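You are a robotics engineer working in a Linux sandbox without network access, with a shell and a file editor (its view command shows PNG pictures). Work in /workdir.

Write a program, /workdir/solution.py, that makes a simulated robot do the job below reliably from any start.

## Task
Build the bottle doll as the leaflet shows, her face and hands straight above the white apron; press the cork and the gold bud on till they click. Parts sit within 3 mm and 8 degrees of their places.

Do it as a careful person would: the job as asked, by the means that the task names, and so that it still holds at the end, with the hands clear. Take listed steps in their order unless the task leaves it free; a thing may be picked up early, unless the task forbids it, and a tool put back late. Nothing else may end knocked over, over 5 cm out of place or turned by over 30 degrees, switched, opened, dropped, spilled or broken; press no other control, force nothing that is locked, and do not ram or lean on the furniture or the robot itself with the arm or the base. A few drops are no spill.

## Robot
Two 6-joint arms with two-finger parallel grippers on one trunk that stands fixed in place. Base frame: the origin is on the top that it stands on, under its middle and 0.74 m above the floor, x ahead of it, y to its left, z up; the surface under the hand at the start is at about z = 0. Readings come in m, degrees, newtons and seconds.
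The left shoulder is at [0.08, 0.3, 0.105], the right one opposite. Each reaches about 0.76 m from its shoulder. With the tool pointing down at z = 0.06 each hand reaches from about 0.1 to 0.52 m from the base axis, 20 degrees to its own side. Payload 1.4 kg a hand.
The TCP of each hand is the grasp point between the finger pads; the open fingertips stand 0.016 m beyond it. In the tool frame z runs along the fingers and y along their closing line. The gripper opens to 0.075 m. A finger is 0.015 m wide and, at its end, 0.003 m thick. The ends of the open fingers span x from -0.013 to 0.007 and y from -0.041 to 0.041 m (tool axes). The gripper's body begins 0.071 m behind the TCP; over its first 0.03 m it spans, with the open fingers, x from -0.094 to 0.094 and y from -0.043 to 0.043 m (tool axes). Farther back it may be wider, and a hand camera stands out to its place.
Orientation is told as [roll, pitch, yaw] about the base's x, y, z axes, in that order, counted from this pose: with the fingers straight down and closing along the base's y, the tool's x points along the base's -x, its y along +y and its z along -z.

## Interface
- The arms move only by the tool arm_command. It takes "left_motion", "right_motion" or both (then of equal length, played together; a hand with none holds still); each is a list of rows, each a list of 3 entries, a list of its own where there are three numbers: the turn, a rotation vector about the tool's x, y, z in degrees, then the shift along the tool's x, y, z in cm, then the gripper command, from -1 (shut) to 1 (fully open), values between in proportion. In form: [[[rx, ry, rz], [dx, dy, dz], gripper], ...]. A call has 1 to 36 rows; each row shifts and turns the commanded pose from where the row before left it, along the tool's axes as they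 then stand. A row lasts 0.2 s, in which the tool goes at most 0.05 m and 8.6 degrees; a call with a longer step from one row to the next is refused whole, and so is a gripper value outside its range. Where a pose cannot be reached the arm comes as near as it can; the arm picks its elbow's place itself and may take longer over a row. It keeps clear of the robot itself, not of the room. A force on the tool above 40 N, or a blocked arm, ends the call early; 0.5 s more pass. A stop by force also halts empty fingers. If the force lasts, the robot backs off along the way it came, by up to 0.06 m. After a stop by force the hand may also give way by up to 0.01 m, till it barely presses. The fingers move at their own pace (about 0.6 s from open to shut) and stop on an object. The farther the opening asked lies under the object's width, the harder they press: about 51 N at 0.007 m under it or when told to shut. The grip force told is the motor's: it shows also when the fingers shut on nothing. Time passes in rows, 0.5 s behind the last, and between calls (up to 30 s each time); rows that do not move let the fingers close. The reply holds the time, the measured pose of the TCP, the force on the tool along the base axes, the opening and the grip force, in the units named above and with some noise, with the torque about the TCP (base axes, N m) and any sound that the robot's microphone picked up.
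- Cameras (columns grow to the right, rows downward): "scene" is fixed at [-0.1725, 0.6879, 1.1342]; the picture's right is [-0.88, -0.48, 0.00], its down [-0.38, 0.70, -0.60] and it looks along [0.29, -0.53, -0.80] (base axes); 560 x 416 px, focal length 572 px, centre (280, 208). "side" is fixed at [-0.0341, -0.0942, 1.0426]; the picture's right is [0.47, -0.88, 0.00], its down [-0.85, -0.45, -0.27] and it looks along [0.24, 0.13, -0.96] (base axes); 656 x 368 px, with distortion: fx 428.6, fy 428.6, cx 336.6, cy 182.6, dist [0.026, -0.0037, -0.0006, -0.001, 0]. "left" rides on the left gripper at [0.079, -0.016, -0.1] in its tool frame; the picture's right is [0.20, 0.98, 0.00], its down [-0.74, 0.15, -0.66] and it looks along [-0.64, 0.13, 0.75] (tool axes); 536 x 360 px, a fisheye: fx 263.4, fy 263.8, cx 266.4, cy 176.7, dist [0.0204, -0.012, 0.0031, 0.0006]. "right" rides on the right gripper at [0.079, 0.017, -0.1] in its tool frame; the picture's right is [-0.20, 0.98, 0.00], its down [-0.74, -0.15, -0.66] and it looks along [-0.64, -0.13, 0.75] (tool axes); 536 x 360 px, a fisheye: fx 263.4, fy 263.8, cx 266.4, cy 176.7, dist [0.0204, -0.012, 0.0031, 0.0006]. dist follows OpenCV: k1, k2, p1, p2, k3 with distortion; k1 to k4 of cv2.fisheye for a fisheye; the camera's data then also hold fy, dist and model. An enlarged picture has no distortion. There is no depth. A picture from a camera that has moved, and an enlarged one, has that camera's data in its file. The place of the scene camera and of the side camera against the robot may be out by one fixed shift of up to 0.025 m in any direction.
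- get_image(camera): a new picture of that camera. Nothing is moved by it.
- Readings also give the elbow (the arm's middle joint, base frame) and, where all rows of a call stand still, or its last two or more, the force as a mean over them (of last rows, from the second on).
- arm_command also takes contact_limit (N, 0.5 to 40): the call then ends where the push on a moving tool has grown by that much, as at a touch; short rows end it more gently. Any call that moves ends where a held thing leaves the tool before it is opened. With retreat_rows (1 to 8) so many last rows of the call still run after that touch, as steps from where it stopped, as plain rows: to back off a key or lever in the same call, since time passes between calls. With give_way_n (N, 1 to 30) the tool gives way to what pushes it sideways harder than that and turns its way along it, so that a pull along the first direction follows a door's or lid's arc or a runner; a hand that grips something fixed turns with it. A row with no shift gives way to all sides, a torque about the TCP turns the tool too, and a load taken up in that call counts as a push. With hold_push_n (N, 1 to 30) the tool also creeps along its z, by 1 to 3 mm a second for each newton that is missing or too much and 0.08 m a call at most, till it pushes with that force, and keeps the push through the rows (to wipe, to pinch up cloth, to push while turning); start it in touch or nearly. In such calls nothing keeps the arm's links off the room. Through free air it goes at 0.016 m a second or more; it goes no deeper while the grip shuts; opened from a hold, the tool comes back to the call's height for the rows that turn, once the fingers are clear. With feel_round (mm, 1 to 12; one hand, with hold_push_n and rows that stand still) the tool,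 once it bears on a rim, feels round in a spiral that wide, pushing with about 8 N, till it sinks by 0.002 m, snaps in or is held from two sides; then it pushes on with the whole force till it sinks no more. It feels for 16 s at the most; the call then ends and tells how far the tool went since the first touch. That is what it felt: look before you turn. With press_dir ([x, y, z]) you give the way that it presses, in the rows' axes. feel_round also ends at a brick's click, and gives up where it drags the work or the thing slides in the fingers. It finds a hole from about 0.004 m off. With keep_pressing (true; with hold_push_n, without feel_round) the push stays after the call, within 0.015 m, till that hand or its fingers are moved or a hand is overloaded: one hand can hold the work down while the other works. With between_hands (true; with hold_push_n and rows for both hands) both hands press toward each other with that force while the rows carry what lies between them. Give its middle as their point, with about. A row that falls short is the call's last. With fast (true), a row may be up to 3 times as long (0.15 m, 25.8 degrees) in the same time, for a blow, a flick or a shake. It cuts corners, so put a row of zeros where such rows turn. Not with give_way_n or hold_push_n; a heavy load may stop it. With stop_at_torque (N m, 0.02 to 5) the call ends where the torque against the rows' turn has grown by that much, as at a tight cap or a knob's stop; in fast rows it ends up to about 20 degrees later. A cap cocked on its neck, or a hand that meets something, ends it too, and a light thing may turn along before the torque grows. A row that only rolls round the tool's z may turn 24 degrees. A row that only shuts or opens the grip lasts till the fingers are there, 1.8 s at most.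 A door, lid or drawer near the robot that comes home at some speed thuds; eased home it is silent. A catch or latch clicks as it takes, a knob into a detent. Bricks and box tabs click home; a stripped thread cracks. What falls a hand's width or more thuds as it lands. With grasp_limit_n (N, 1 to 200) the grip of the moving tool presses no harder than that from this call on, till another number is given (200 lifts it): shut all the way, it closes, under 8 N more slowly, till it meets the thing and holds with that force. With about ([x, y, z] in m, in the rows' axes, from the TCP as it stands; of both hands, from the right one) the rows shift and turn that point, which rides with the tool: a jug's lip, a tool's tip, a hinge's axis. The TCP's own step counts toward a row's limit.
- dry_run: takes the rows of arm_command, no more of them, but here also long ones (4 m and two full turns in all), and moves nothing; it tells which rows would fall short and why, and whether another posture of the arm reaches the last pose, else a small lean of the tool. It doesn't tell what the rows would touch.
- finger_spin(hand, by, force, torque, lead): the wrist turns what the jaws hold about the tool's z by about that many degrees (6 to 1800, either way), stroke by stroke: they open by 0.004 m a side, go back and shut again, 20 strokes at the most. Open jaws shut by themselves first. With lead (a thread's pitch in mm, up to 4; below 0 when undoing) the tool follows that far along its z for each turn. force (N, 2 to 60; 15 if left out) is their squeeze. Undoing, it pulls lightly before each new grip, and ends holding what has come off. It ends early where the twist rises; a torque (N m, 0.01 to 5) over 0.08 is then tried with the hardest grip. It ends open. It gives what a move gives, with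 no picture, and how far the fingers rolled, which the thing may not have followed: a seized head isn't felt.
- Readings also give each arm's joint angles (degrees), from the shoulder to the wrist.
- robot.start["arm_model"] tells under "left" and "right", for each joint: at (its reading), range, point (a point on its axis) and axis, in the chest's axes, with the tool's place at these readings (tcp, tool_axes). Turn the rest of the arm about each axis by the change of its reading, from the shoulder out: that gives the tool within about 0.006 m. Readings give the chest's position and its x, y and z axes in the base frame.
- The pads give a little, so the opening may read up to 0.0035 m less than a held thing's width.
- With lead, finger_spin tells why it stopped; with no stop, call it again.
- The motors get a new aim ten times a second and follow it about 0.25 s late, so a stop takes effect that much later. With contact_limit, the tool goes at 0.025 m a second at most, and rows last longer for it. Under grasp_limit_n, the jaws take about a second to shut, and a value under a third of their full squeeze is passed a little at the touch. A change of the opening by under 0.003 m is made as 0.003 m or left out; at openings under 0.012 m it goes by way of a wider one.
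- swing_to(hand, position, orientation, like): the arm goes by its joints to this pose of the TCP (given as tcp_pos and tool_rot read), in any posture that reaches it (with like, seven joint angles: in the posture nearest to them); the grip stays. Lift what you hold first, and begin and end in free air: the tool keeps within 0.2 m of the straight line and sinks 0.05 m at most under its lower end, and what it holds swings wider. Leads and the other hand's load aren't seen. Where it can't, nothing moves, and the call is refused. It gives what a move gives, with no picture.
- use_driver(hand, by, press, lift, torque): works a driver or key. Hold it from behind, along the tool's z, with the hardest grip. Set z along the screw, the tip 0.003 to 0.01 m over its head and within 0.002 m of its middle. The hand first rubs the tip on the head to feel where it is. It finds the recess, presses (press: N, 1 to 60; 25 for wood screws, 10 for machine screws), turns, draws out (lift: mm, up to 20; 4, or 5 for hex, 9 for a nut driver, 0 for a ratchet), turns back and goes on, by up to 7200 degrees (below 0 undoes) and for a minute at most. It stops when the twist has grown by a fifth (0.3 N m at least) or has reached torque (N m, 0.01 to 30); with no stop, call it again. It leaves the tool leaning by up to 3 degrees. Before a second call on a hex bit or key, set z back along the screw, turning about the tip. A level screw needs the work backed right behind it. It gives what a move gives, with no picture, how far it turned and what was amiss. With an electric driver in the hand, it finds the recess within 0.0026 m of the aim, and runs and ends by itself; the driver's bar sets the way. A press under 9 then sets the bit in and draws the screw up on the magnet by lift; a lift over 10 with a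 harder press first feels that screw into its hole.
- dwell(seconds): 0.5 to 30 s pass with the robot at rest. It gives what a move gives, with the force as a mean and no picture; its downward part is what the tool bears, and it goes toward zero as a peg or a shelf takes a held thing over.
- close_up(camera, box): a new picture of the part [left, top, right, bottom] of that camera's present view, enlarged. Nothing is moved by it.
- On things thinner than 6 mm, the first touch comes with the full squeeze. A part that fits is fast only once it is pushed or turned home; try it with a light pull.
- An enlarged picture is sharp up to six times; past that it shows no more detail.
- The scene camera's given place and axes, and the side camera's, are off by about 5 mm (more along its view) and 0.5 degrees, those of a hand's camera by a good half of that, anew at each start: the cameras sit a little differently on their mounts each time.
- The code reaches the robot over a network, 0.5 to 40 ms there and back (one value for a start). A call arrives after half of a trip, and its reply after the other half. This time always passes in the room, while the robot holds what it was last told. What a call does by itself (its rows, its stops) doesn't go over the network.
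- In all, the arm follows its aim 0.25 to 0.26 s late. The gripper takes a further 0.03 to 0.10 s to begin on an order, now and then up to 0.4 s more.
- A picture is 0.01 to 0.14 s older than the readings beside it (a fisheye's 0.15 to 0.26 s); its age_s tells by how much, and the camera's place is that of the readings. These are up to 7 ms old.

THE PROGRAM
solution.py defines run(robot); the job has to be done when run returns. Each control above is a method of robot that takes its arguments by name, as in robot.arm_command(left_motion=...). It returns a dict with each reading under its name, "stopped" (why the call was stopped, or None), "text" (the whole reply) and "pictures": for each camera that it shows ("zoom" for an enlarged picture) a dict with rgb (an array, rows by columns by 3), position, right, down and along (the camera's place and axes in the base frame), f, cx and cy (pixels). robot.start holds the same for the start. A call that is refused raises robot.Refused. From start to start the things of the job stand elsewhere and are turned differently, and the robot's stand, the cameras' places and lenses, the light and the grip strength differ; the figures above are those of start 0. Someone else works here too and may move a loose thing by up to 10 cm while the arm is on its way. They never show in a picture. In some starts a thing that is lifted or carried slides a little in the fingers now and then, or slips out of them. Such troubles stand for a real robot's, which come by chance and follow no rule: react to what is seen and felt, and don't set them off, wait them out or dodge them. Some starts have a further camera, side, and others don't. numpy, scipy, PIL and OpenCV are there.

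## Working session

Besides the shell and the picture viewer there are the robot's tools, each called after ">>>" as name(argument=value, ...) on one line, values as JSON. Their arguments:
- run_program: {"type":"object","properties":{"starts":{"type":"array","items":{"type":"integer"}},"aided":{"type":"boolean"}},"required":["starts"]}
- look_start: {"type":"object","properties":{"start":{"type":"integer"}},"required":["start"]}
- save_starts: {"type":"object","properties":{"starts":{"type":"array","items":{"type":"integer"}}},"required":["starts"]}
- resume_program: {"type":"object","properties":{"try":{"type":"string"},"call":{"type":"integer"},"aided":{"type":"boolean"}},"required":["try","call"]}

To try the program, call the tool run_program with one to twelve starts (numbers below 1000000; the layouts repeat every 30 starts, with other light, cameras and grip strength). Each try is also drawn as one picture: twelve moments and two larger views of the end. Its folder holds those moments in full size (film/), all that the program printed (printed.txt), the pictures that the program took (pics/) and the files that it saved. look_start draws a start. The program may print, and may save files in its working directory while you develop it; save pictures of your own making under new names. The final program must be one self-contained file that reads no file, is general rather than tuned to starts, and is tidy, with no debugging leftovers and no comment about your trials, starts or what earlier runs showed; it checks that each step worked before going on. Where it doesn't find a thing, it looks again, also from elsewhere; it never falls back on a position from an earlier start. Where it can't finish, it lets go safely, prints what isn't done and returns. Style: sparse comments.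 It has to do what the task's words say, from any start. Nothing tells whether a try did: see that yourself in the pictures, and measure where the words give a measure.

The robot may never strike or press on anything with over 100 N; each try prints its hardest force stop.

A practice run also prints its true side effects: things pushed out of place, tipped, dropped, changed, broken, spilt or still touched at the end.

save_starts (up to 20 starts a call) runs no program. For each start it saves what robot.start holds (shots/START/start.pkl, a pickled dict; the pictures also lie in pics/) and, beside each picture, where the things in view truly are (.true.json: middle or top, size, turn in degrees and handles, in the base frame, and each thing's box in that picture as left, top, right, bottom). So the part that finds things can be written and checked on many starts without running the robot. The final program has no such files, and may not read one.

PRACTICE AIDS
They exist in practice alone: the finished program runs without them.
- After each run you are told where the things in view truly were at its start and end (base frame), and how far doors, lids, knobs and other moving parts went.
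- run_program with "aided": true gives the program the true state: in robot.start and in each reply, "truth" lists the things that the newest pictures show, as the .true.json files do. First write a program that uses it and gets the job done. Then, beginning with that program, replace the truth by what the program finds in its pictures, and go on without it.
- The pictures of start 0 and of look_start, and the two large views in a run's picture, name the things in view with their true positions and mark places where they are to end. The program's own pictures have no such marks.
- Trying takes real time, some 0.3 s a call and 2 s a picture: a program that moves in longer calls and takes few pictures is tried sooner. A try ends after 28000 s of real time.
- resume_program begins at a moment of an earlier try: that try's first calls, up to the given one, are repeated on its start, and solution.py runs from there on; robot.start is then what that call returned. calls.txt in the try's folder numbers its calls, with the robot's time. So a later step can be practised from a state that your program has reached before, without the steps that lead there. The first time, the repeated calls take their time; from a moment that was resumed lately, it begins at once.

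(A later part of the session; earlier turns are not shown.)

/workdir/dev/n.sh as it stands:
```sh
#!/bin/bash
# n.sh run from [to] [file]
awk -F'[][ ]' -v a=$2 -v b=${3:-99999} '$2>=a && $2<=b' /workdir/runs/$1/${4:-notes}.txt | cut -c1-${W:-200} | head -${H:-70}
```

>>> run_program(starts=[97,104,111,112,113,115,116,119,95,102,107,110], aided=true)

```text
start 97: the program ran to its end; ended at 898 s after 622 calls; force stops 0; side effects: none; picture: runs/016_start97/film.png
truly, at the start (base frame, m): dress bottle middle [0.345, 0.07, 0.065], turned 105.0 degrees; yarn sash middle [0.31, 0.307, 0.023], turned 86.0 degrees; bodice middle [0.321, 0.219, 0.032], turned -69.0 degrees; pearl necklace middle [0.405, 0.301, 0.023], turned 86.0 degrees; doll head middle [0.288, -0.122, 0.036], turned 45.0 degrees; yarn pad middle [0.247, -0.304, 0.014], turned 165.0 degrees; large water pot middle [0.169, -0.226, 0.032], turned 82.0 degrees; small water pot middle [0.381, -0.231, 0.029], turned 84.0 degrees; long-stemmed cork middle [0.434, 0.209, 0.066], turned 86.0 degrees; gold bud middle [0.264, -0.198, 0.029], turned 88.0 degrees; bodice board middle [0.372, 0.258, 0.009], turned -94.0 degrees; bead board middle [0.269, -0.198, 0.014], turned -92.0 degrees; yellow t-shirt middle [0.583, 0.569, 0.032], its own corners (two of the hem, then the upper outer ends) [[0.504, 0.565, 0.001], [0.576, 0.573, 0.001], [0.632, 0.471, 0.001], [0.528, 0.646, 0.001]], the middle of its top edge [0.667, 0.546, 0.005], 21% lying open; doll leaflet middle [0.641, 0.044, 0.133], turned -94.0 degrees
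truly, at the end (base frame, m): dress bottle middle [0.309, 0.001, 0.065], turned -44.0 degrees; yarn sash middle [0.309, 0.001, 0.085], turned 36.0 degrees; bodice middle [0.306, -0.002, 0.105], turned -44.0 degrees; pearl necklace middle [0.309, 0.001, 0.123], turned 32.0 degrees; doll head middle [0.314, 0.006, 0.154], turned -44.0 degrees; yarn pad middle [0.309, 0.001, 0.176], turned -65.0 degrees; large water pot middle [0.309, 0.0, 0.194], turned 28.0 degrees; small water pot middle [0.309, 0.001, 0.219], turned 121.0 degrees; long-stemmed cork middle [0.309, 0.001, 0.178], turned 86.0 degrees; gold bud middle [0.309, 0.001, 0.242], turned -140.0 degrees; bodice board middle [0.372, 0.258, 0.009], turned -94.0 degrees; bead board middle [0.269, -0.198, 0.014], turned -92.0 degrees; yellow t-shirt middle [0.583, 0.569, 0.032], its own corners (two of the hem, then the upper outer ends) [[0.504, 0.565, 0.001], [0.576, 0.573, 0.001], [0.632, 0.471, 0.001], [0.528, 0.646, 0.001]], the middle of its top edge [0.667, 0.546, 0.005], 21% lying open
The doll is built.

start 104: the program ran to its end; ended at 786 s after 410 calls; force stops 0; side effects: doll cork is still touched; picture: runs/016_start104/film.png
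truly, at the start (base frame, m): dress bottle middle [0.311, 0.071, 0.065], turned 132.0 degrees; yarn sash middle [0.305, 0.387, 0.023], turned 101.0 degrees; bodice middle [0.337, 0.304, 0.032], turned -54.0 degrees; pearl necklace middle [0.398, 0.405, 0.023], turned 101.0 degrees; doll head middle [0.5, -0.095, 0.036], turned -4.0 degrees; yarn pad middle [0.472, -0.2, 0.022], turned 58.0 degrees; large water pot middle [0.478, -0.267, 0.032], turned 125.0 degrees; small water pot middle [0.373, -0.144, 0.029], turned -6.0 degrees; long-stemmed cork middle [0.45, 0.323, 0.066], turned 101.0 degrees; gold bud middle [0.39, -0.182, 0.029], turned 84.0 degrees; bodice board middle [0.377, 0.355, 0.009], turned -79.0 degrees; bead board middle [0.395, -0.182, 0.014], turned -96.0 degrees; doll leaflet middle [0.654, 0.069, 0.133], turned -94.0 degrees; yellow t-shirt middle [0.583, 0.669, 0.032], its own corners (two of the hem, then the upper outer ends) [[0.504, 0.665, 0.001], [0.576, 0.673, 0.001], [0.632, 0.571, 0.001], [0.528, 0.746, 0.001]], the middle of its top edge [0.667, 0.646, 0.005], 21% lying open
truly, at the end (base frame, m): dress bottle middle [0.298, 0.007, 0.065], turned -51.0 degrees; yarn sash middle [0.297, 0.007, 0.085], turned 34.0 degrees; bodice middle [0.294, 0.005, 0.105], turned -51.0 degrees; pearl necklace middle [0.297, 0.007, 0.123], turned 29.0 degrees; doll head middle [0.341, -0.37, 0.018], turned -75.0 degrees; yarn pad middle [0.472, -0.2, 0.022], turned 58.0 degrees; large water pot middle [0.478, -0.267, 0.032], turned 125.0 degrees; small water pot middle [0.373, -0.144, 0.029], turned -6.0 degrees; long-stemmed cork middle [0.347, 0.387, 0.223], turned 76.0 degrees; gold bud middle [0.39, -0.182, 0.029], turned 84.0 degrees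; bodice board middle [0.377, 0.355, 0.009], turned -79.0 degrees; bead board middle [0.395, -0.182, 0.014], turned -96.0 degrees; yellow t-shirt middle [0.583, 0.669, 0.032], its own corners (two of the hem, then the upper outer ends) [[0.504, 0.665, 0.001], [0.576, 0.673, 0.001], [0.632, 0.571, 0.001], [0.528, 0.746, 0.001]], the middle of its top edge [0.667, 0.646, 0.005], 21% lying open
Stopped: the bottle can't be found. Not done: head, pad, large pot, small pot, bud

start 111: the program ran to its end; ended at 820 s after 577 calls; force stops 0; side effects: none; picture: runs/016_start111/film.png
truly, at the start (base frame, m): dress bottle middle [0.467, 0.053, 0.065], turned -99.0 degrees; yarn sash middle [0.332, 0.382, 0.023], turned 96.0 degrees; bodice middle [0.356, 0.297, 0.032], turned -59.0 degrees; pearl necklace middle [0.426, 0.391, 0.023], turned 96.0 degrees; doll head middle [0.38, -0.126, 0.036], turned -14.0 degrees; yarn pad middle [0.318, -0.032, 0.022], turned 25.0 degrees; large water pot middle [0.31, -0.262, 0.018], turned -139.0 degrees; small water pot middle [0.274, -0.097, 0.029], turned 33.0 degrees; long-stemmed cork middle [0.47, 0.305, 0.066], turned 96.0 degrees; gold bud middle [0.275, -0.147, 0.029], turned 110.0 degrees; bodice board middle [0.401, 0.343, 0.009], turned -84.0 degrees; bead board middle [0.279, -0.145, 0.014], turned -70.0 degrees; doll leaflet middle [0.623, -0.007, 0.133], turned -89.0 degrees; yellow t-shirt middle [0.583, 0.669, 0.032], its own corners (two of the hem, then the upper outer ends) [[0.504, 0.665, 0.001], [0.576, 0.673, 0.001], [0.632, 0.571, 0.001], [0.528, 0.746, 0.001]], the middle of its top edge [0.667, 0.646, 0.005], 21% lying open
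truly, at the end (base frame, m): dress bottle middle [0.298, 0.057, 0.065], turned -51.0 degrees; yarn sash middle [0.298, 0.057, 0.085], turned 34.0 degrees; bodice middle [0.295, 0.055, 0.105], turned -51.0 degrees; pearl necklace middle [0.299, 0.057, 0.123], turned 34.0 degrees; doll head middle [0.304, 0.062, 0.154], turned -51.0 degrees; yarn pad middle [0.299, 0.058, 0.176], turned 21.0 degrees; large water pot middle [0.298, 0.057, 0.194], turned -35.0 degrees; small water pot middle [0.299, 0.057, 0.219], turned 46.0 degrees; long-stemmed cork middle [0.298, 0.057, 0.178], turned 91.0 degrees; gold bud middle [0.299, 0.057, 0.242], turned 136.0 degrees; bodice board middle [0.401, 0.343, 0.009], turned -84.0 degrees; bead board middle [0.279, -0.145, 0.014], turned -70.0 degrees; yellow t-shirt middle [0.583, 0.669, 0.032], its own corners (two of the hem, then the upper outer ends) [[0.504, 0.665, 0.001], [0.576, 0.673, 0.001], [0.632, 0.571, 0.001], [0.528, 0.746, 0.001]], the middle of its top edge [0.667, 0.646, 0.005], 21% lying open
The doll is built.

start 112: the program ran to its end; ended at 920 s after 641 calls; force stops 0; side effects: none; picture: runs/016_start112/film.png
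truly, at the start (base frame, m): dress bottle middle [0.379, 0.073, 0.065], turned 53.0 degrees; yarn sash middle [0.287, 0.36, 0.023], turned 100.0 degrees; bodice middle [0.317, 0.277, 0.032], turned -55.0 degrees; pearl necklace middle [0.38, 0.376, 0.023], turned 100.0 degrees; doll head middle [0.395, -0.245, 0.036], turned 114.0 degrees; yarn pad middle [0.472, -0.118, 0.004], turned -170.0 degrees; large water pot middle [0.301, -0.257, 0.032], turned -53.0 degrees; small water pot middle [0.369, -0.111, 0.029], turned 23.0 degrees; long-stemmed cork middle [0.43, 0.293, 0.066], turned 100.0 degrees; gold bud middle [0.311, -0.177, 0.029], turned 69.0 degrees; bodice board middle [0.358, 0.327, 0.009], turned -80.0 degrees; bead board middle [0.315, -0.179, 0.014], turned -111.0 degrees; doll leaflet middle [0.65, 0.129, 0.133], turned -92.0 degrees; yellow t-shirt middle [0.583, 0.669, 0.032], its own corners (two of the hem, then the upper outer ends) [[0.504, 0.665, 0.001], [0.576, 0.673, 0.001], [0.632, 0.571, 0.001], [0.528, 0.746, 0.001]], the middle of its top edge [0.667, 0.646, 0.005], 21% lying open
truly, at the end (base frame, m): dress bottle middle [0.298, 0.022, 0.065], turned -50.0 degrees; yarn sash middle [0.298, 0.022, 0.085], turned 36.0 degrees; bodice middle [0.295, 0.02, 0.105], turned -50.0 degrees; pearl necklace middle [0.298, 0.023, 0.123], turned 30.0 degrees; doll head middle [0.303, 0.027, 0.154], turned -50.0 degrees; yarn pad middle [0.297, 0.022, 0.176], turned -147.0 degrees; large water pot middle [0.298, 0.023, 0.194], turned -44.0 degrees; small water pot middle [0.297, 0.023, 0.219], turned 48.0 degrees; long-stemmed cork middle [0.298, 0.022, 0.178], turned 55.0 degrees; gold bud middle [0.297, 0.022, 0.242], turned 50.0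 degrees; bodice board middle [0.358, 0.327, 0.009], turned -80.0 degrees; bead board middle [0.315, -0.179, 0.014], turned -111.0 degrees; doll leaflet middle [0.65, 0.129, 0.133], turned -92.0 degrees; yellow t-shirt middle [0.583, 0.669, 0.032], its own corners (two of the hem, then the upper outer ends) [[0.504, 0.665, 0.001], [0.576, 0.673, 0.001], [0.632, 0.571, 0.001], [0.528, 0.746, 0.001]], the middle of its top edge [0.667, 0.646, 0.005], 21% lying open
The doll is built.

start 113: the program ran to its end; ended at 834 s after 573 calls; force stops 0; side effects: none; picture: runs/016_start113/film.png
truly, at the start (base frame, m): dress bottle middle [0.319, 0.023, 0.065], turned -145.0 degrees; yarn sash middle [0.248, 0.34, 0.023], turned 96.0 degrees; bodice middle [0.274, 0.256, 0.032], turned -59.0 degrees; pearl necklace middle [0.343, 0.351, 0.023], turned 96.0 degrees; doll head middle [0.413, -0.306, 0.036], turned 142.0 degrees; yarn pad middle [0.407, -0.228, 0.022], turned -126.0 degrees; large water pot middle [0.256, -0.302, 0.032], turned 169.0 degrees; small water pot middle [0.475, -0.19, 0.011], turned 118.0 degrees; long-stemmed cork middle [0.387, 0.265, 0.066], turned 96.0 degrees; gold bud middle [0.329, -0.206, 0.029], turned 89.0 degrees; bodice board middle [0.318, 0.303, 0.009], turned -84.0 degrees; bead board middle [0.334, -0.206, 0.014], turned -91.0 degrees; doll leaflet middle [0.589, 0.085, 0.133], turned -90.0 degrees; yellow t-shirt middle [0.533, 0.619, 0.032], its own corners (two of the hem, then the upper outer ends) [[0.454, 0.615, 0.001], [0.526, 0.623, 0.001], [0.582, 0.521, 0.001], [0.478, 0.696, 0.001]], the middle of its top edge [0.617, 0.596, 0.005], 21% lying open
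truly, at the end (base frame, m): dress bottle middle [0.307, -0.001, 0.065], turned -49.0 degrees; yarn sash middle [0.308, -0.001, 0.085], turned 1.0 degrees; bodice middle [0.304, -0.003, 0.105], turned -51.0 degrees; pearl necklace middle [0.308, 0.0, 0.123], turned 30.0 degrees; doll head middle [0.312, 0.004, 0.154], turned -48.0 degrees; yarn pad middle [0.307, 0.0, 0.176], turned -74.0 degrees; large water pot middle [0.307, 0.0, 0.194], turned 176.0 degrees; small water pot middle [0.307, 0.0, 0.219], turned -175.0 degrees; long-stemmed cork middle [0.307, 0.0, 0.178], turned 100.0 degrees; gold bud middle [0.307, 0.0, 0.242], turned -174.0 degrees; bodice board middle [0.318, 0.303, 0.009], turned -84.0 degrees; bead board middle [0.334, -0.206, 0.014], turned -91.0 degrees; yellow t-shirt middle [0.533, 0.619, 0.032], its own corners (two of the hem, then the upper outer ends) [[0.454, 0.615, 0.001], [0.526, 0.623, 0.001], [0.582, 0.521, 0.001], [0.478, 0.696, 0.001]], the middle of its top edge [0.617, 0.596, 0.005], 21% lying open; doll leaflet middle [0.589, 0.085, 0.133], turned -90.0 degrees
The doll is built.

start 115: the program ran to its end; ended at 988 s after 674 calls; force stops 0; side effects: none; picture: runs/016_start115/film.png
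truly, at the start (base frame, m): dress bottle middle [0.351, 0.026, 0.065], turned 78.0 degrees; yarn sash middle [0.301, 0.28, 0.023], turned 103.0 degrees; bodice middle [0.336, 0.199, 0.032], turned -52.0 degrees; pearl necklace middle [0.394, 0.301, 0.023], turned 103.0 degrees; doll head middle [0.471, -0.109, 0.016], turned -98.0 degrees; yarn pad middle [0.38, -0.392, 0.022], turned -57.0 degrees; large water pot middle [0.308, -0.365, 0.032], turned 125.0 degrees; small water pot middle [0.317, -0.422, 0.029], turned 111.0 degrees; long-stemmed cork middle [0.448, 0.221, 0.066], turned 103.0 degrees; gold bud middle [0.376, -0.306, 0.029], turned 108.0 degrees; bead board middle [0.381, -0.304, 0.014], turned -72.0 degrees; bodice board middle [0.375, 0.25, 0.009], turned -77.0 degrees; yellow t-shirt middle [0.583, 0.569, 0.032], its own corners (two of the hem, then the upper outer ends) [[0.504, 0.565, 0.001], [0.576, 0.573, 0.001], [0.632, 0.471, 0.001], [0.528, 0.646, 0.001]], the middle of its top edge [0.667, 0.546, 0.005], 21% lying open; doll leaflet middle [0.65, 0.02, 0.133], turned -87.0 degrees
truly, at the end (base frame, m): dress bottle middle [0.309, 0.003, 0.065], turned -43.0 degrees; yarn sash middle [0.309, 0.004, 0.085], turned 51.0 degrees; bodice middle [0.306, 0.0, 0.105], turned -44.0 degrees; pearl necklace middle [0.309, 0.003, 0.123], turned 46.0 degrees; doll head middle [0.313, 0.008, 0.154], turned -42.0 degrees; yarn pad middle [0.309, 0.003, 0.176], turned 12.0 degrees; large water pot middle [0.309, 0.004, 0.194], turned 160.0 degrees; small water pot middle [0.309, 0.004, 0.219], turned 177.0 degrees; long-stemmed cork middle [0.309, 0.004, 0.178], turned 100.0 degrees; gold bud middle [0.309, 0.004, 0.242], turned 129.0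 degrees; bead board middle [0.381, -0.305, 0.014], turned -72.0 degrees; bodice board middle [0.375, 0.25, 0.009], turned -77.0 degrees; yellow t-shirt middle [0.583, 0.569, 0.032], its own corners (two of the hem, then the upper outer ends) [[0.504, 0.565, 0.001], [0.576, 0.573, 0.001], [0.632, 0.471, 0.001], [0.528, 0.646, 0.001]], the middle of its top edge [0.667, 0.546, 0.005], 21% lying open
The doll is built.

start 116: the program ran to its end; ended at 896 s after 626 calls; force stops 0; side effects: none; picture: runs/016_start116/film.png
truly, at the start (base frame, m): dress bottle middle [0.329, -0.018, 0.065], turned -44.0 degrees; yarn sash middle [0.32, 0.24, 0.023], turned 98.0 degrees; bodice middle [0.347, 0.156, 0.032], turned -57.0 degrees; pearl necklace middle [0.414, 0.252, 0.023], turned 98.0 degrees; doll head middle [0.261, -0.212, 0.036], turned -53.0 degrees; yarn pad middle [0.345, -0.183, 0.014], turned 56.0 degrees; large water pot middle [0.212, -0.322, 0.032], turned -69.0 degrees; small water pot middle [0.378, -0.249, 0.029], turned -123.0 degrees; long-stemmed cork middle [0.46, 0.168, 0.066], turned 98.0 degrees; gold bud middle [0.264, -0.291, 0.029], turned 89.0 degrees; bodice board middle [0.39, 0.204, 0.009], turned -82.0 degrees; bead board middle [0.269, -0.291, 0.014], turned -91.0 degrees; yellow t-shirt middle [0.583, 0.519, 0.032], its own corners (two of the hem, then the upper outer ends) [[0.504, 0.515, 0.001], [0.576, 0.523, 0.001], [0.632, 0.421, 0.001], [0.528, 0.596, 0.001]], the middle of its top edge [0.667, 0.496, 0.005], 21% lying open; doll leaflet middle [0.656, -0.11, 0.133], turned -88.0 degrees
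truly, at the end (base frame, m): dress bottle middle [0.33, -0.017, 0.065], turned -44.0 degrees; yarn sash middle [0.329, -0.017, 0.085], turned 62.0 degrees; bodice middle [0.326, -0.02, 0.105], turned -43.0 degrees; pearl necklace middle [0.33, -0.018, 0.123], turned 61.0 degrees; doll head middle [0.334, -0.012, 0.154], turned -43.0 degrees; yarn pad middle [0.33, -0.017, 0.176], turned 79.0 degrees; large water pot middle [0.329, -0.017, 0.194], turned -60.0 degrees; small water pot middle [0.329, -0.017, 0.219], turned -33.0 degrees; long-stemmed cork middle [0.329, -0.017, 0.178], turned 100.0 degrees; gold bud middle [0.329, -0.017, 0.242], turned 91.0 degrees; bead board middle [0.269, -0.291, 0.014], turned -90.0 degrees; bodice board middle [0.39, 0.204, 0.009], turned -82.0 degrees; yellow t-shirt middle [0.583, 0.519, 0.032], its own corners (two of the hem, then the upper outer ends) [[0.504, 0.515, 0.001], [0.576, 0.523, 0.001], [0.632, 0.421, 0.001], [0.528, 0.596, 0.001]], the middle of its top edge [0.667, 0.496, 0.005], 21% lying open
The doll is built.

start 119: the program ran to its end; ended at 816 s after 574 calls; force stops 0; side effects: none; picture: runs/016_start119/film.png
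truly, at the start (base frame, m): dress bottle middle [0.387, 0.047, 0.065], turned -96.0 degrees; yarn sash middle [0.254, 0.38, 0.023], turned 97.0 degrees; bodice middle [0.279, 0.296, 0.032], turned -58.0 degrees; pearl necklace middle [0.348, 0.391, 0.023], turned 97.0 degrees; doll head middle [0.309, -0.097, 0.036], turned 38.0 degrees; yarn pad middle [0.212, -0.194, 0.022], turned 166.0 degrees; large water pot middle [0.436, -0.215, 0.032], turned -128.0 degrees; small water pot middle [0.416, -0.3, 0.029], turned 73.0 degrees; long-stemmed cork middle [0.393, 0.306, 0.066], turned 97.0 degrees; gold bud middle [0.317, -0.188, 0.029], turned 75.0 degrees; bodice board middle [0.323, 0.343, 0.009], turned -83.0 degrees; bead board middle [0.322, -0.189, 0.014], turned -105.0 degrees; doll leaflet middle [0.603, 0.142, 0.133], turned -94.0 degrees; yellow t-shirt middle [0.533, 0.669, 0.032], its own corners (two of the hem, then the upper outer ends) [[0.454, 0.665, 0.001], [0.526, 0.673, 0.001], [0.582, 0.571, 0.001], [0.478, 0.746, 0.001]], the middle of its top edge [0.617, 0.646, 0.005], 21% lying open
truly, at the end (base frame, m): dress bottle middle [0.298, 0.01, 0.065], turned -50.0 degrees; yarn sash middle [0.297, 0.01, 0.085], turned -16.0 degrees; bodice middle [0.294, 0.007, 0.105], turned -51.0 degrees; pearl necklace middle [0.298, 0.011, 0.123], turned 31.0 degrees; doll head middle [0.303, 0.015, 0.154], turned -50.0 degrees; yarn pad middle [0.298, 0.01, 0.176], turned 142.0 degrees; large water pot middle [0.298, 0.011, 0.194], turned -92.0 degrees; small water pot middle [0.298, 0.011, 0.219], turned 124.0 degrees; long-stemmed cork middle [0.298, 0.01, 0.178], turned 85.0 degrees; gold bud middle [0.298, 0.01, 0.242], turned 92.0 degrees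; bodice board middle [0.323, 0.343, 0.009], turned -83.0 degrees; bead board middle [0.322, -0.189, 0.014], turned -105.0 degrees; doll leaflet middle [0.603, 0.142, 0.133], turned -94.0 degrees; yellow t-shirt middle [0.533, 0.669, 0.032], its own corners (two of the hem, then the upper outer ends) [[0.454, 0.665, 0.001], [0.526, 0.673, 0.001], [0.582, 0.571, 0.001], [0.478, 0.746, 0.001]], the middle of its top edge [0.617, 0.646, 0.005], 21% lying open
The doll is built.

start 95: the program ran to its end; ended at 1116 s after 722 calls; force stops 0; side effects: none; picture: runs/016_start95/film.png
truly, at the start (base frame, m): dress bottle middle [0.284, -0.019, 0.065], turned -69.0 degrees; yarn sash middle [0.275, 0.336, 0.023], turned 95.0 degrees; bodice middle [0.298, 0.251, 0.032], turned -60.0 degrees; pearl necklace middle [0.369, 0.345, 0.023], turned 95.0 degrees; doll head middle [0.475, -0.145, 0.017], turned 140.0 degrees; yarn pad middle [0.273, -0.291, 0.022], turned 3.0 degrees; large water pot middle [0.399, -0.286, 0.032], turned -74.0 degrees; small water pot middle [0.288, -0.173, 0.029], turned -113.0 degrees; long-stemmed cork middle [0.412, 0.258, 0.066], turned 95.0 degrees; gold bud middle [0.295, -0.244, 0.029], turned 116.0 degrees; bodice board middle [0.343, 0.297, 0.009], turned -85.0 degrees; bead board middle [0.299, -0.242, 0.014], turned -64.0 degrees; doll leaflet middle [0.605, 0.042, 0.133], turned -94.0 degrees; yellow t-shirt middle [0.533, 0.619, 0.032], its own corners (two of the hem, then the upper outer ends) [[0.454, 0.615, 0.001], [0.526, 0.623, 0.001], [0.582, 0.521, 0.001], [0.478, 0.696, 0.001]], the middle of its top edge [0.617, 0.596, 0.005], 21% lying open
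truly, at the end (base frame, m): dress bottle middle [0.309, 0.002, 0.065], turned -48.0 degrees; yarn sash middle [0.309, 0.003, 0.085], turned 64.0 degrees; bodice middle [0.306, 0.0, 0.105], turned -44.0 degrees; pearl necklace middle [0.309, 0.002, 0.123], turned 61.0 degrees; doll head middle [0.314, 0.007, 0.154], turned -47.0 degrees; yarn pad middle [0.31, 0.002, 0.176], turned 95.0 degrees; large water pot middle [0.31, 0.002, 0.194], turned -13.0 degrees; small water pot middle [0.311, 0.002, 0.219], turned -86.0 degrees; long-stemmed cork middle [0.31, 0.002, 0.178], turned 26.0 degrees; gold bud middle [0.311, 0.002, 0.242], turned 152.0 degrees; bodice board middle [0.343, 0.297, 0.009], turned -85.0 degrees; bead board middle [0.299, -0.242, 0.014], turned -64.0 degrees; yellow t-shirt middle [0.533, 0.619, 0.032], its own corners (two of the hem, then the upper outer ends) [[0.454, 0.615, 0.001], [0.526, 0.623, 0.001], [0.582, 0.521, 0.001], [0.478, 0.696, 0.001]], the middle of its top edge [0.617, 0.596, 0.005], 21% lying open
The doll is built.

start 102: the program ran to its end; ended at 835 s after 582 calls; force stops 0; side effects: none; picture: runs/016_start102/film.png
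truly, at the start (base frame, m): dress bottle middle [0.385, 0.005, 0.065], turned 11.0 degrees; yarn sash middle [0.278, 0.327, 0.023], turned 100.0 degrees; bodice middle [0.309, 0.244, 0.032], turned -55.0 degrees; pearl necklace middle [0.372, 0.343, 0.023], turned 100.0 degrees; doll head middle [0.305, -0.188, 0.036], turned -116.0 degrees; yarn pad middle [0.227, -0.195, 0.022], turned 71.0 degrees; large water pot middle [0.348, -0.354, 0.032], turned -133.0 degrees; small water pot middle [0.348, -0.088, 0.011], turned 39.0 degrees; long-stemmed cork middle [0.422, 0.261, 0.066], turned 100.0 degrees; gold bud middle [0.311, -0.265, 0.029], turned 111.0 degrees; bodice board middle [0.35, 0.294, 0.009], turned -80.0 degrees; bead board middle [0.315, -0.264, 0.014], turned -69.0 degrees; doll leaflet middle [0.602, 0.05, 0.133], turned -90.0 degrees; yellow t-shirt middle [0.533, 0.619, 0.032], its own corners (two of the hem, then the upper outer ends) [[0.454, 0.615, 0.001], [0.526, 0.623, 0.001], [0.582, 0.521, 0.001], [0.478, 0.696, 0.001]], the middle of its top edge [0.617, 0.596, 0.005], 21% lying open
truly, at the end (base frame, m): dress bottle middle [0.297, 0.01, 0.065], turned -49.0 degrees; yarn sash middle [0.297, 0.01, 0.085], turned 81.0 degrees; bodice middle [0.294, 0.008, 0.105], turned -47.0 degrees; pearl necklace middle [0.297, 0.011, 0.123], turned 46.0 degrees; doll head middle [0.302, 0.015, 0.154], turned -49.0 degrees; yarn pad middle [0.297, 0.011, 0.176], turned 52.0 degrees; large water pot middle [0.297, 0.011, 0.194], turned -65.0 degrees; small water pot middle [0.296, 0.011, 0.219], turned 60.0 degrees; long-stemmed cork middle [0.297, 0.01, 0.178], turned 10.0 degrees; gold bud middle [0.297, 0.011, 0.242], turned 131.0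 degrees; bodice board middle [0.35, 0.293, 0.009], turned -80.0 degrees; bead board middle [0.315, -0.264, 0.014], turned -69.0 degrees; yellow t-shirt middle [0.533, 0.619, 0.032], its own corners (two of the hem, then the upper outer ends) [[0.454, 0.615, 0.001], [0.526, 0.623, 0.001], [0.582, 0.521, 0.001], [0.478, 0.696, 0.001]], the middle of its top edge [0.617, 0.596, 0.005], 21% lying open
The doll is built.

start 107: the program ran to its end; ended at 843 s after 567 calls; force stops 0; side effects: none; picture: runs/016_start107/film.png
truly, at the start (base frame, m): dress bottle middle [0.444, 0.036, 0.065], turned 0.0 degrees; yarn sash middle [0.305, 0.379, 0.023], turned 103.0 degrees; bodice middle [0.34, 0.298, 0.032], turned -52.0 degrees; pearl necklace middle [0.398, 0.4, 0.023], turned 103.0 degrees; doll head middle [0.167, -0.14, 0.036], turned 20.0 degrees; yarn pad middle [0.233, -0.212, 0.022], turned 111.0 degrees; large water pot middle [0.34, -0.281, 0.032], turned 162.0 degrees; small water pot middle [0.405, -0.063, 0.014], turned 10.0 degrees; long-stemmed cork middle [0.452, 0.32, 0.066], turned 103.0 degrees; gold bud middle [0.268, -0.151, 0.029], turned 71.0 degrees; bodice board middle [0.378, 0.35, 0.009], turned -77.0 degrees; bead board middle [0.273, -0.153, 0.014], turned -109.0 degrees; doll leaflet middle [0.645, 0.091, 0.133], turned -87.0 degrees; yellow t-shirt middle [0.583, 0.669, 0.032], its own corners (two of the hem, then the upper outer ends) [[0.504, 0.665, 0.001], [0.576, 0.673, 0.001], [0.632, 0.571, 0.001], [0.528, 0.746, 0.001]], the middle of its top edge [0.667, 0.646, 0.005], 21% lying open
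truly, at the end (base frame, m): dress bottle middle [0.297, 0.031, 0.065], turned -50.0 degrees; yarn sash middle [0.297, 0.031, 0.085], turned 39.0 degrees; bodice middle [0.294, 0.029, 0.105], turned -50.0 degrees; pearl necklace middle [0.298, 0.032, 0.123], turned 32.0 degrees; doll head middle [0.302, 0.035, 0.154], turned -50.0 degrees; yarn pad middle [0.297, 0.031, 0.176], turned -180.0 degrees; large water pot middle [0.297, 0.031, 0.194], turned -161.0 degrees; small water pot middle [0.297, 0.031, 0.219], turned -31.0 degrees; long-stemmed cork middle [0.297, 0.031, 0.178], turned 56.0 degrees; gold bud middle [0.297, 0.031, 0.242], turned 64.0 degrees; bodice board middle [0.378, 0.35, 0.009], turned -77.0 degrees; bead board middle [0.273, -0.153, 0.014], turned -109.0 degrees; yellow t-shirt middle [0.583, 0.669, 0.032], its own corners (two of the hem, then the upper outer ends) [[0.504, 0.665, 0.001], [0.576, 0.673, 0.001], [0.632, 0.571, 0.001], [0.528, 0.746, 0.001]], the middle of its top edge [0.667, 0.646, 0.005], 21% lying open
The doll is built.

start 110: the program ran to its end; ended at 873 s after 615 calls; force stops 0; side effects: none; picture: runs/016_start110/film.png
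truly, at the start (base frame, m): dress bottle middle [0.383, 0.118, 0.065], turned -158.0 degrees; yarn sash middle [0.312, 0.398, 0.023], turned 86.0 degrees; bodice middle [0.322, 0.31, 0.032], turned -69.0 degrees; pearl necklace middle [0.407, 0.392, 0.023], turned 86.0 degrees; doll head middle [0.297, -0.068, 0.036], turned -128.0 degrees; yarn pad middle [0.27, -0.23, 0.014], turned -179.0 degrees; large water pot middle [0.456, -0.041, 0.021], turned 104.0 degrees; small water pot middle [0.419, -0.137, 0.029], turned 180.0 degrees; long-stemmed cork middle [0.436, 0.3, 0.066], turned 86.0 degrees; gold bud middle [0.307, -0.127, 0.029], turned 82.0 degrees; bodice board middle [0.374, 0.349, 0.009], turned -94.0 degrees; bead board middle [0.312, -0.127, 0.014], turned -98.0 degrees; doll leaflet middle [0.647, 0.093, 0.133], turned -84.0 degrees; yellow t-shirt middle [0.583, 0.669, 0.032], its own corners (two of the hem, then the upper outer ends) [[0.504, 0.665, 0.001], [0.576, 0.673, 0.001], [0.632, 0.571, 0.001], [0.528, 0.746, 0.001]], the middle of its top edge [0.667, 0.646, 0.005], 21% lying open
truly, at the end (base frame, m): dress bottle middle [0.301, 0.056, 0.065], turned -51.0 degrees; yarn sash middle [0.301, 0.056, 0.085], turned -20.0 degrees; bodice middle [0.297, 0.054, 0.105], turned -50.0 degrees; pearl necklace middle [0.301, 0.056, 0.123], turned 23.0 degrees; doll head middle [0.306, 0.06, 0.154], turned -50.0 degrees; yarn pad middle [0.3, 0.056, 0.176], turned -25.0 degrees; large water pot middle [0.3, 0.056, 0.194], turned 105.0 degrees; small water pot middle [0.301, 0.056, 0.219], turned -159.0 degrees; long-stemmed cork middle [0.301, 0.056, 0.178], turned 74.0 degrees; gold bud middle [0.301, 0.056, 0.242], turned 78.0 degrees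; bodice board middle [0.374, 0.349, 0.009], turned -94.0 degrees; bead board middle [0.312, -0.127, 0.014], turned -98.0 degrees; yellow t-shirt middle [0.583, 0.669, 0.032], its own corners (two of the hem, then the upper outer ends) [[0.504, 0.665, 0.001], [0.576, 0.673, 0.001], [0.632, 0.571, 0.001], [0.528, 0.746, 0.001]], the middle of its top edge [0.667, 0.646, 0.005], 21% lying open
The doll is built.
```

```bash
cd /workdir; for d in runs/016_start*; do echo "== $d"; grep -h "SETBACK\|GIVE UP" $d/notes.txt | cut -c1-160; done; W=220 H=60 dev/n.sh 016_start104 190
```

```text
== runs/016_start102
[61 154s c69] SETBACK the bottle isn't as it was
== runs/016_start104
[58 151s c67] SETBACK the bottle is out of reach this way
[64 165s c71] SETBACK the bottle is out of reach this way
[336 565s c141] SETBACK the doll isn't where it was
[349 597s c153] SETBACK the doll isn't where it was
[361 628s c165] SETBACK the doll isn't where it was
[396 757s c245] GIVE UP the bottle can't be found
== runs/016_start107
== runs/016_start110
[82 182s c73] SETBACK the sash isn't as it was
[86 188s c74] SETBACK the sash isn't as it was
[89 196s c75] SETBACK the sash isn't as it was
== runs/016_start111
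[568 805s c185] SETBACK the bud is hidden
== runs/016_start112
== runs/016_start113
== runs/016_start115
[138 270s c91] SETBACK the bodice isn't as it was
[270 452s c125] SETBACK the cork sticks
[646 953s c206] SETBACK the bud is hidden
[665 974s c217] SETBACK the bud is hidden
== runs/016_start116
[229 371s c108] SETBACK the cork sticks
[358 543s c139] SETBACK the pad sticks
[377 566s c144] SETBACK the pad sticks
[480 706s c167] SETBACK the small pot isn't as it was
== runs/016_start119
== runs/016_start95
[311 481s c123] SETBACK the head isn't as it was
[317 499s c133] SETBACK the head isn't as it was
[349 583s c165] SETBACK the grip on the head isn't right
[355 608s c182] SETBACK the head isn't as it was
== runs/016_start97
[519 766s c179] SETBACK the bud isn't as it was
[524 779s c182] SETBACK the bud isn't as it was
[528 784s c185] SETBACK the bud isn't as it was
[532 788s c187] SETBACK the bud isn't as it was
[536 793s c190] SETBACK the bud isn't as it was
[549 809s c193] SETBACK the bud isn't as it was
[198 365s c104] aligned bodice watched True [  0.2  -0.3 132.2] lag [-0.2 -0.1  1.6] off[ 2.3  1.3 -0.8] tilt 0.1/0 dyaw 0.3 | off[2.5 1.3 0. ] tilt 0.0/0 dyaw 0.5
[209 378s c105] seated bodice [ 0.7  0.3  0.2 -0.2] False off[ 2.5  0.9 -0.7] tilt 0.2/0 dyaw 0.4 | off[2.5 1.3 0. ] tilt 0.0/0 dyaw 0.5
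[219 390s c109] sits bodice [ 0.2  0.2  0.1 -0.6] off[ 2.5  0.5 -0.8] tilt 0.1/0 dyaw 0.0 | off[2.5 1.6 0. ] tilt 0.0/0 dyaw 0.6
[219 390s c109] DONE bodice
[219 390s c109] plan necklace left 1.43
[228 406s c111] grasp necklace left open 66 off[-0.6  0.4 -0.5] tilt 0.0/0 miss [ 0.3  0.3 -0.3] lag [ 2.1  1.2 -0.4] lean 38
[229 407s c111] gap 41.4
[232 411s c112] held necklace [ 0.2 -0.2 -0.9  0.2  0.2  0.4] off[-1.7 -0.2  0.3] tilt 0.6/0
[245 429s c116] aligned necklace watched True [ -0.4  -0.1 130.9] lag [0.4 1.  1. ] off[ 2.5  0.5 -0.6] tilt 0.1/0 | off[2.2 1.1 0. ] tilt 0.1/0 dyaw 0.5
[252 436s c117] seated necklace [0.3 0.4 0.2 0. ] False off[ 2.   0.2 -0.1] tilt 0.1/0 | off[2.2 1.1 0. ] tilt 0.1/0 dyaw 0.5
[262 447s c121] sits necklace [0.2 0.1 0.2 0. ] off[ 3.   0.7 -0.4] tilt 0.2/0 | off[2.2 1.6 0. ] tilt 0.1/0 dyaw 0.1
[262 447s c121] DONE necklace
[262 447s c122] plan cork left 2.03
[270 464s c124] grasp cork left open 28 off[-0.1  2.1  0.1] tilt 0.2/0 miss [0.2 0.2 0.3] lag [-0.4 -0.4 -0.7] lean 30
[271 465s c124] gap 4.7
[274 468s c125] held cork [-1.  -0.1 -2.2 -0.   1.1  0.2] off[-0.2  2.1  0.6] tilt 1.7/0
[290 501s c131] aligned cork watched False [ -0.3  -0.2 144.4] lag [-0.5 -0.1  1.6] off[ 2.   0.  -0.3] tilt 0.2/3 | off[2.2 1.8 0. ] tilt 0.1/0 dyaw -0.1
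[310 526s c132] seated cork [ 1.4 11.2  2.1  0. ] True off[ 0.6 -1.1 -0.6] tilt 2.1/7 | off[2.3 1.8 0. ] tilt 0.1/0 dyaw -0.1
[320 538s c135] sits cork [ 0.2 -1.5  4.  -0. ] off[ -2.2  -3.3 -12.4] tilt 4.0/10 | off[2.7 2.6 0. ] tilt 0.1/0 dyaw 0.2
[320 538s c135] DONE cork
[320 538s c136] plan head right 1.23
[329 556s c139] grasp head right open 61 off[-0.2 -2.5 -0.1] tilt 0.0/0 dyaw 0.1 miss [-0.6 -0.4  0.1] lag [ 0.1 -0.1 -2. ] lean 45
[330 558s c139] gap 37.6
[333 561s c140] held head [ 0.4  0.2 -0.1 -0.  -0.1  0.1] off[-0.4 -2.7  0.2] tilt 1.0/1 dyaw 0.8
[336 565s c141] SETBACK the doll isn't where it was
[347 586s c152] found bottle off[-0.2  2.2 -0.1] tilt 0.1/0 dyaw -0.0
[349 597s c153] SETBACK the doll isn't where it was
[359 617s c164] found bottle off[ 1.   1.1 -0. ] tilt 0.1/0 dyaw -0.0
[361 628s c165] SETBACK the doll isn't where it was
[396 757s c245] GIVE UP the bottle can't be found
[408 781s c246] set down head off[-2.7  1.   0.1] tilt 0.0/0 dyaw 0.2
[410 786s c246] end; pictures 114
```

View /workdir/runs/016_start104/film.png

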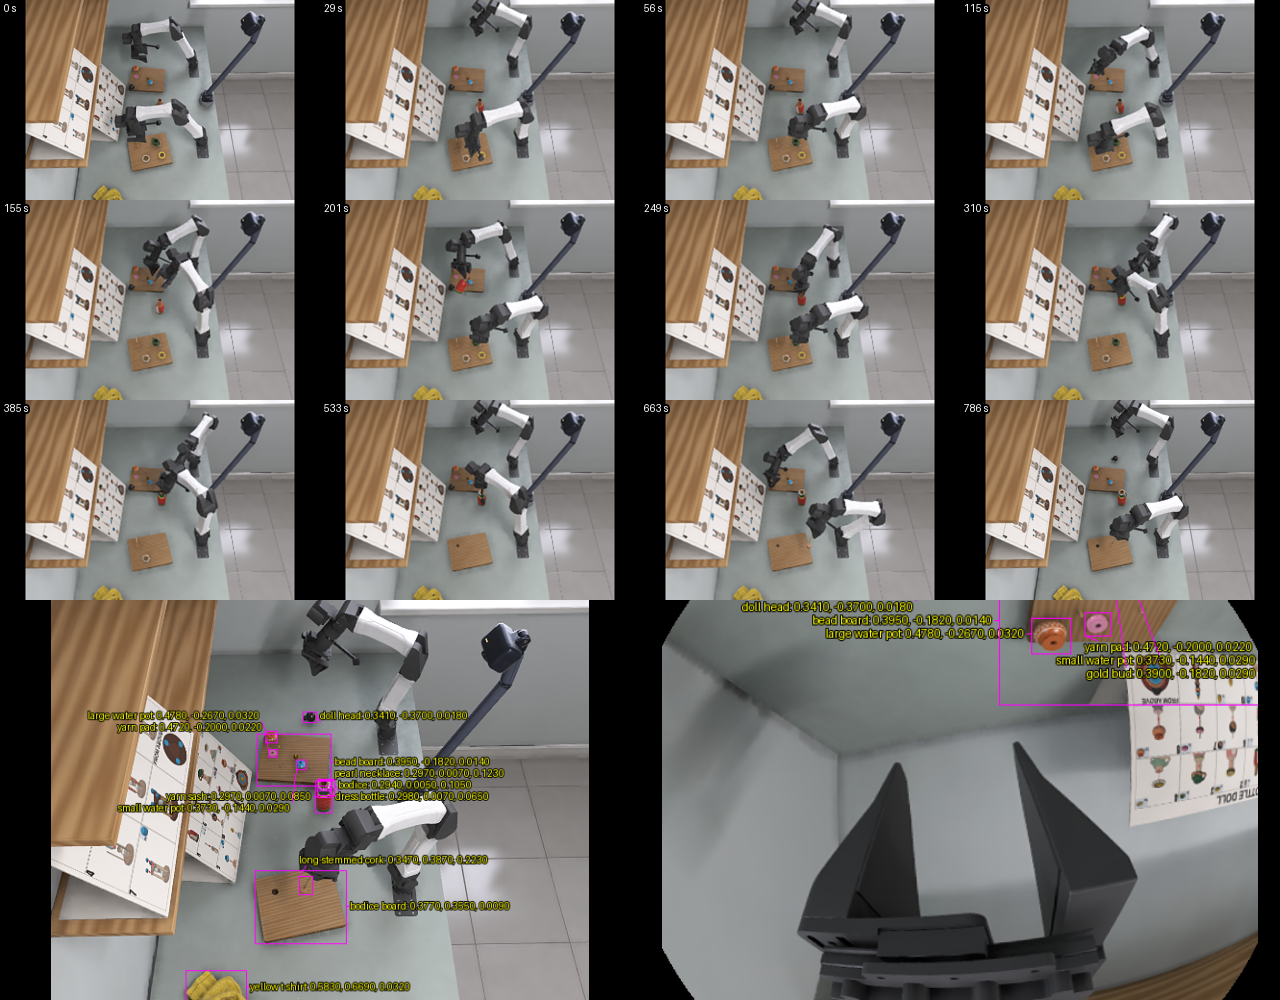

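```bash
cd /workdir; W=200 H=90 dev/n.sh 016_start104 270 337 fine
```

```text
[270 464s c124] grasp cork left open 28 off[-0.1  2.1  0.1] tilt 0.2/0 miss [0.2 0.2 0.3] lag [-0.4 -0.4 -0.7] lean 30
[271 465s c124] gap 4.7
[274 468s c125]    see p77 l cork sc 0.42 n 195 pt 0.83 su 1.1 d 2.9 1.4 off[-0.2  2.1  0.6] tilt 1.7/0
[274 468s c125] held cork [-1.  -0.1 -2.2 -0.   1.1  0.2] off[-0.2  2.1  0.6] tilt 1.7/0
[276 471s c127]    see p78 r bottle sc 0.48 n 278 pt 0.87 su 1.9 d 1.3 1.0 off[2.5 1.9 0. ] tilt 0.1/0 dyaw -0.1
[282 488s c129]    see p79 r bottle sc 0.48 n 270 pt 0.86 su 1.3 d 0.6 0.7 off[2.4 1.9 0. ] tilt 0.1/0 dyaw -0.1
[286 496s c130]    see p80 l cork sc 0.39 n 182 pt 0.84 su 1.7 d 1.4 1.8 off[ 2.7 -0.2  0.5] tilt 1.0/5
[286 496s c130]    see p80 l bottle sc 0.52 n 125 pt 0.86 su 0.9 d 1.6 0.5 off[2.3 1.8 0. ] tilt 0.1/0 dyaw -0.1
[286 496s c130]    see p80 l necklace sc 0.68 n 205 pt 0.81 su 0.8 d 0.7 0.8 off[ 2.8  0.9 -0.3] tilt 0.2/0
[289 499s c131]    see p81 l cork sc 0.39 n 182 pt 0.83 su 0.9 d 0.4 0.8 off[ 2.5 -0.3  0.2] tilt 0.3/4
[289 499s c131]    see p81 l bottle sc 0.54 n 98 pt 0.89 su 0.9 d 1.3 0.2 off[2.3 1.8 0. ] tilt 0.1/0 dyaw -0.1
[289 499s c131]    see p81 l necklace sc 0.66 n 197 pt 0.82 su 0.7 d 0.9 0.7 off[ 2.8  0.9 -0.3] tilt 0.2/0
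[290 501s c131] aligned cork watched False [ -0.3  -0.2 144.4] lag [-0.5 -0.1  1.6] off[ 2.   0.  -0.3] tilt 0.2/3 | off[2.2 1.8 0. ] tilt 0.1/0 dyaw -0.1
[291 502s c131] lower 141.4 1.3 [0.  0.4] lag [-0.6  0.4  0.3] [1.7, 0.0, 1.3] 4.7
[292 503s c131] lower 139.0 3.6 [0.4 0.6] lag [-1.3 -0.  -3.5] [2.9, -1.1, 5.0] 4.7
[293 503s c132]    see p82 l cork sc 0.39 n 189 pt 0.78 su 0.9 d 0.4 0.7 off[ 2.6 -0.3 -0.1] tilt 1.0/4
[294 505s c132] press 1.5 [ 0.4 12.5  0.8  0. ] lag [ 0.  -0.3  0.2] [0.2, -0.8, 3.3] False 4.7
[295 506s c132] press 3.0 [ 0.4 12.2  0.9  0. ] lag [ 0.4 -0.4  0.3] [-1.2, 1.3, 1.4] False 4.7
[296 508s c132] press 6.0 [ 0.6 11.6  0.7  0. ] lag [-0.3 -0.5  0.7] [-0.3, 0.5, 6.6] False 4.7
[297 509s c132] press 9.0 [ 1.1 10.9  0.5  0. ] lag [0.9 0.1 0.7] [1.3, 0.1, 8.9] False 4.6
[298 510s c132] press 12.0 [ 2.4 10.   0.3  0. ] lag [ 0.5 -0.8  1. ] [-0.3, 0.3, 11.0] False 4.6
[299 512s c132] press 15.0 [3.3 9.4 0.3 0. ] lag [ 1.  -0.1  0.7] [-1.4, 1.3, 13.5] False 4.6
[300 513s c132] press 18.0 [4.1 8.6 0.8 0. ] lag [ 0.1 -0.4  0.8] [-0.6, 0.0, 17.2] False 4.7
[301 514s c132] press 21.0 [5.3 6.9 1.3 0. ] lag [ 0.5 -0.7  1.9] [-1.2, 0.9, 19.1] False 4.7
[302 516s c132] press 24.0 [6.  2.6 2.1 0. ] lag [-0.2 -0.4  4.5] [-0.6, 0.8, 20.7] False 4.6
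[303 517s c132] press 27.0 [6.8 1.4 2.6 0. ] lag [ 0.1 -0.7  1.4] [-1.1, 1.2, 23.9] False 4.7
[304 518s c132] press 30.0 [6.9 0.8 2.8 0. ] lag [-0.2 -0.2  0.6] [-1.2, 0.4, 28.6] False 4.7
[305 520s c132] press 33.0 [7.2 0.5 3.  0. ] lag [ 0.  -0.2  0.4] [-0.6, 0.1, 31.7] False 4.7
[310 526s c132] seated cork [ 1.4 11.2  2.1  0. ] True off[ 0.6 -1.1 -0.6] tilt 2.1/7 | off[2.3 1.8 0. ] tilt 0.1/0 dyaw -0.1
[318 538s c134]    see p83 r bottle sc 0.50 n 252 pt 0.82 su 1.5 d 1.9 0.8 off[2.4 2.1 0. ] tilt 0.1/0 dyaw 0.2
[319 538s c134]    see p84 r cork sc 0.47 n 272 pt 0.84 su 3.3 d 2.3 3.8 off[ -2.8  -3.8 -12.1] tilt 3.3/10
[320 538s c135]    see p85 r cork sc 0.47 n 283 pt 0.83 su 1.8 d 0.7 1.2 off[ -2.2  -3.3 -12.4] tilt 4.0/10
[320 538s c135] sits cork [ 0.2 -1.5  4.  -0. ] off[ -2.2  -3.3 -12.4] tilt 4.0/10 | off[2.7 2.6 0. ] tilt 0.1/0 dyaw 0.2
[320 538s c135] DONE cork
[320 538s c136] plan head right 1.23
[324 550s c139]    see p86 r head sc 0.47 n 273 pt 0.77 su 2.2 d 3.0 0.2 off[-0.2 -2.5 -0.1] tilt 0.0/0 dyaw 0.1
[326 552s c139]    see p87 r head sc 0.39 n 254 pt 0.73 su 1.0 d 0.7 0.3 off[-0.2 -2.5 -0.1] tilt 0.0/0 dyaw 0.1
[329 556s c139] grasp head right open 61 off[-0.2 -2.5 -0.1] tilt 0.0/0 dyaw 0.1 miss [-0.6 -0.4  0.1] lag [ 0.1 -0.1 -2. ] lean 45
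[330 558s c139] gap 37.6
[333 561s c140]    see p88 r head sc 0.48 n 222 pt 0.73 su 1.0 d 1.5 0.4 off[-0.4 -2.7  0.2] tilt 1.0/1 dyaw 0.8
[333 561s c140] held head [ 0.4  0.2 -0.1 -0.  -0.1  0.1] off[-0.4 -2.7  0.2] tilt 1.0/1 dyaw 0.8
[336 565s c141]    see p89 l cork sc 0.05 n 262 pt 0.52 su -1.0 UNSEEN d 1.4 0.4 off[-52.5 -81.3 -51.4] tilt 4.0/31
[336 565s c141] SETBACK the doll isn't where it was
```

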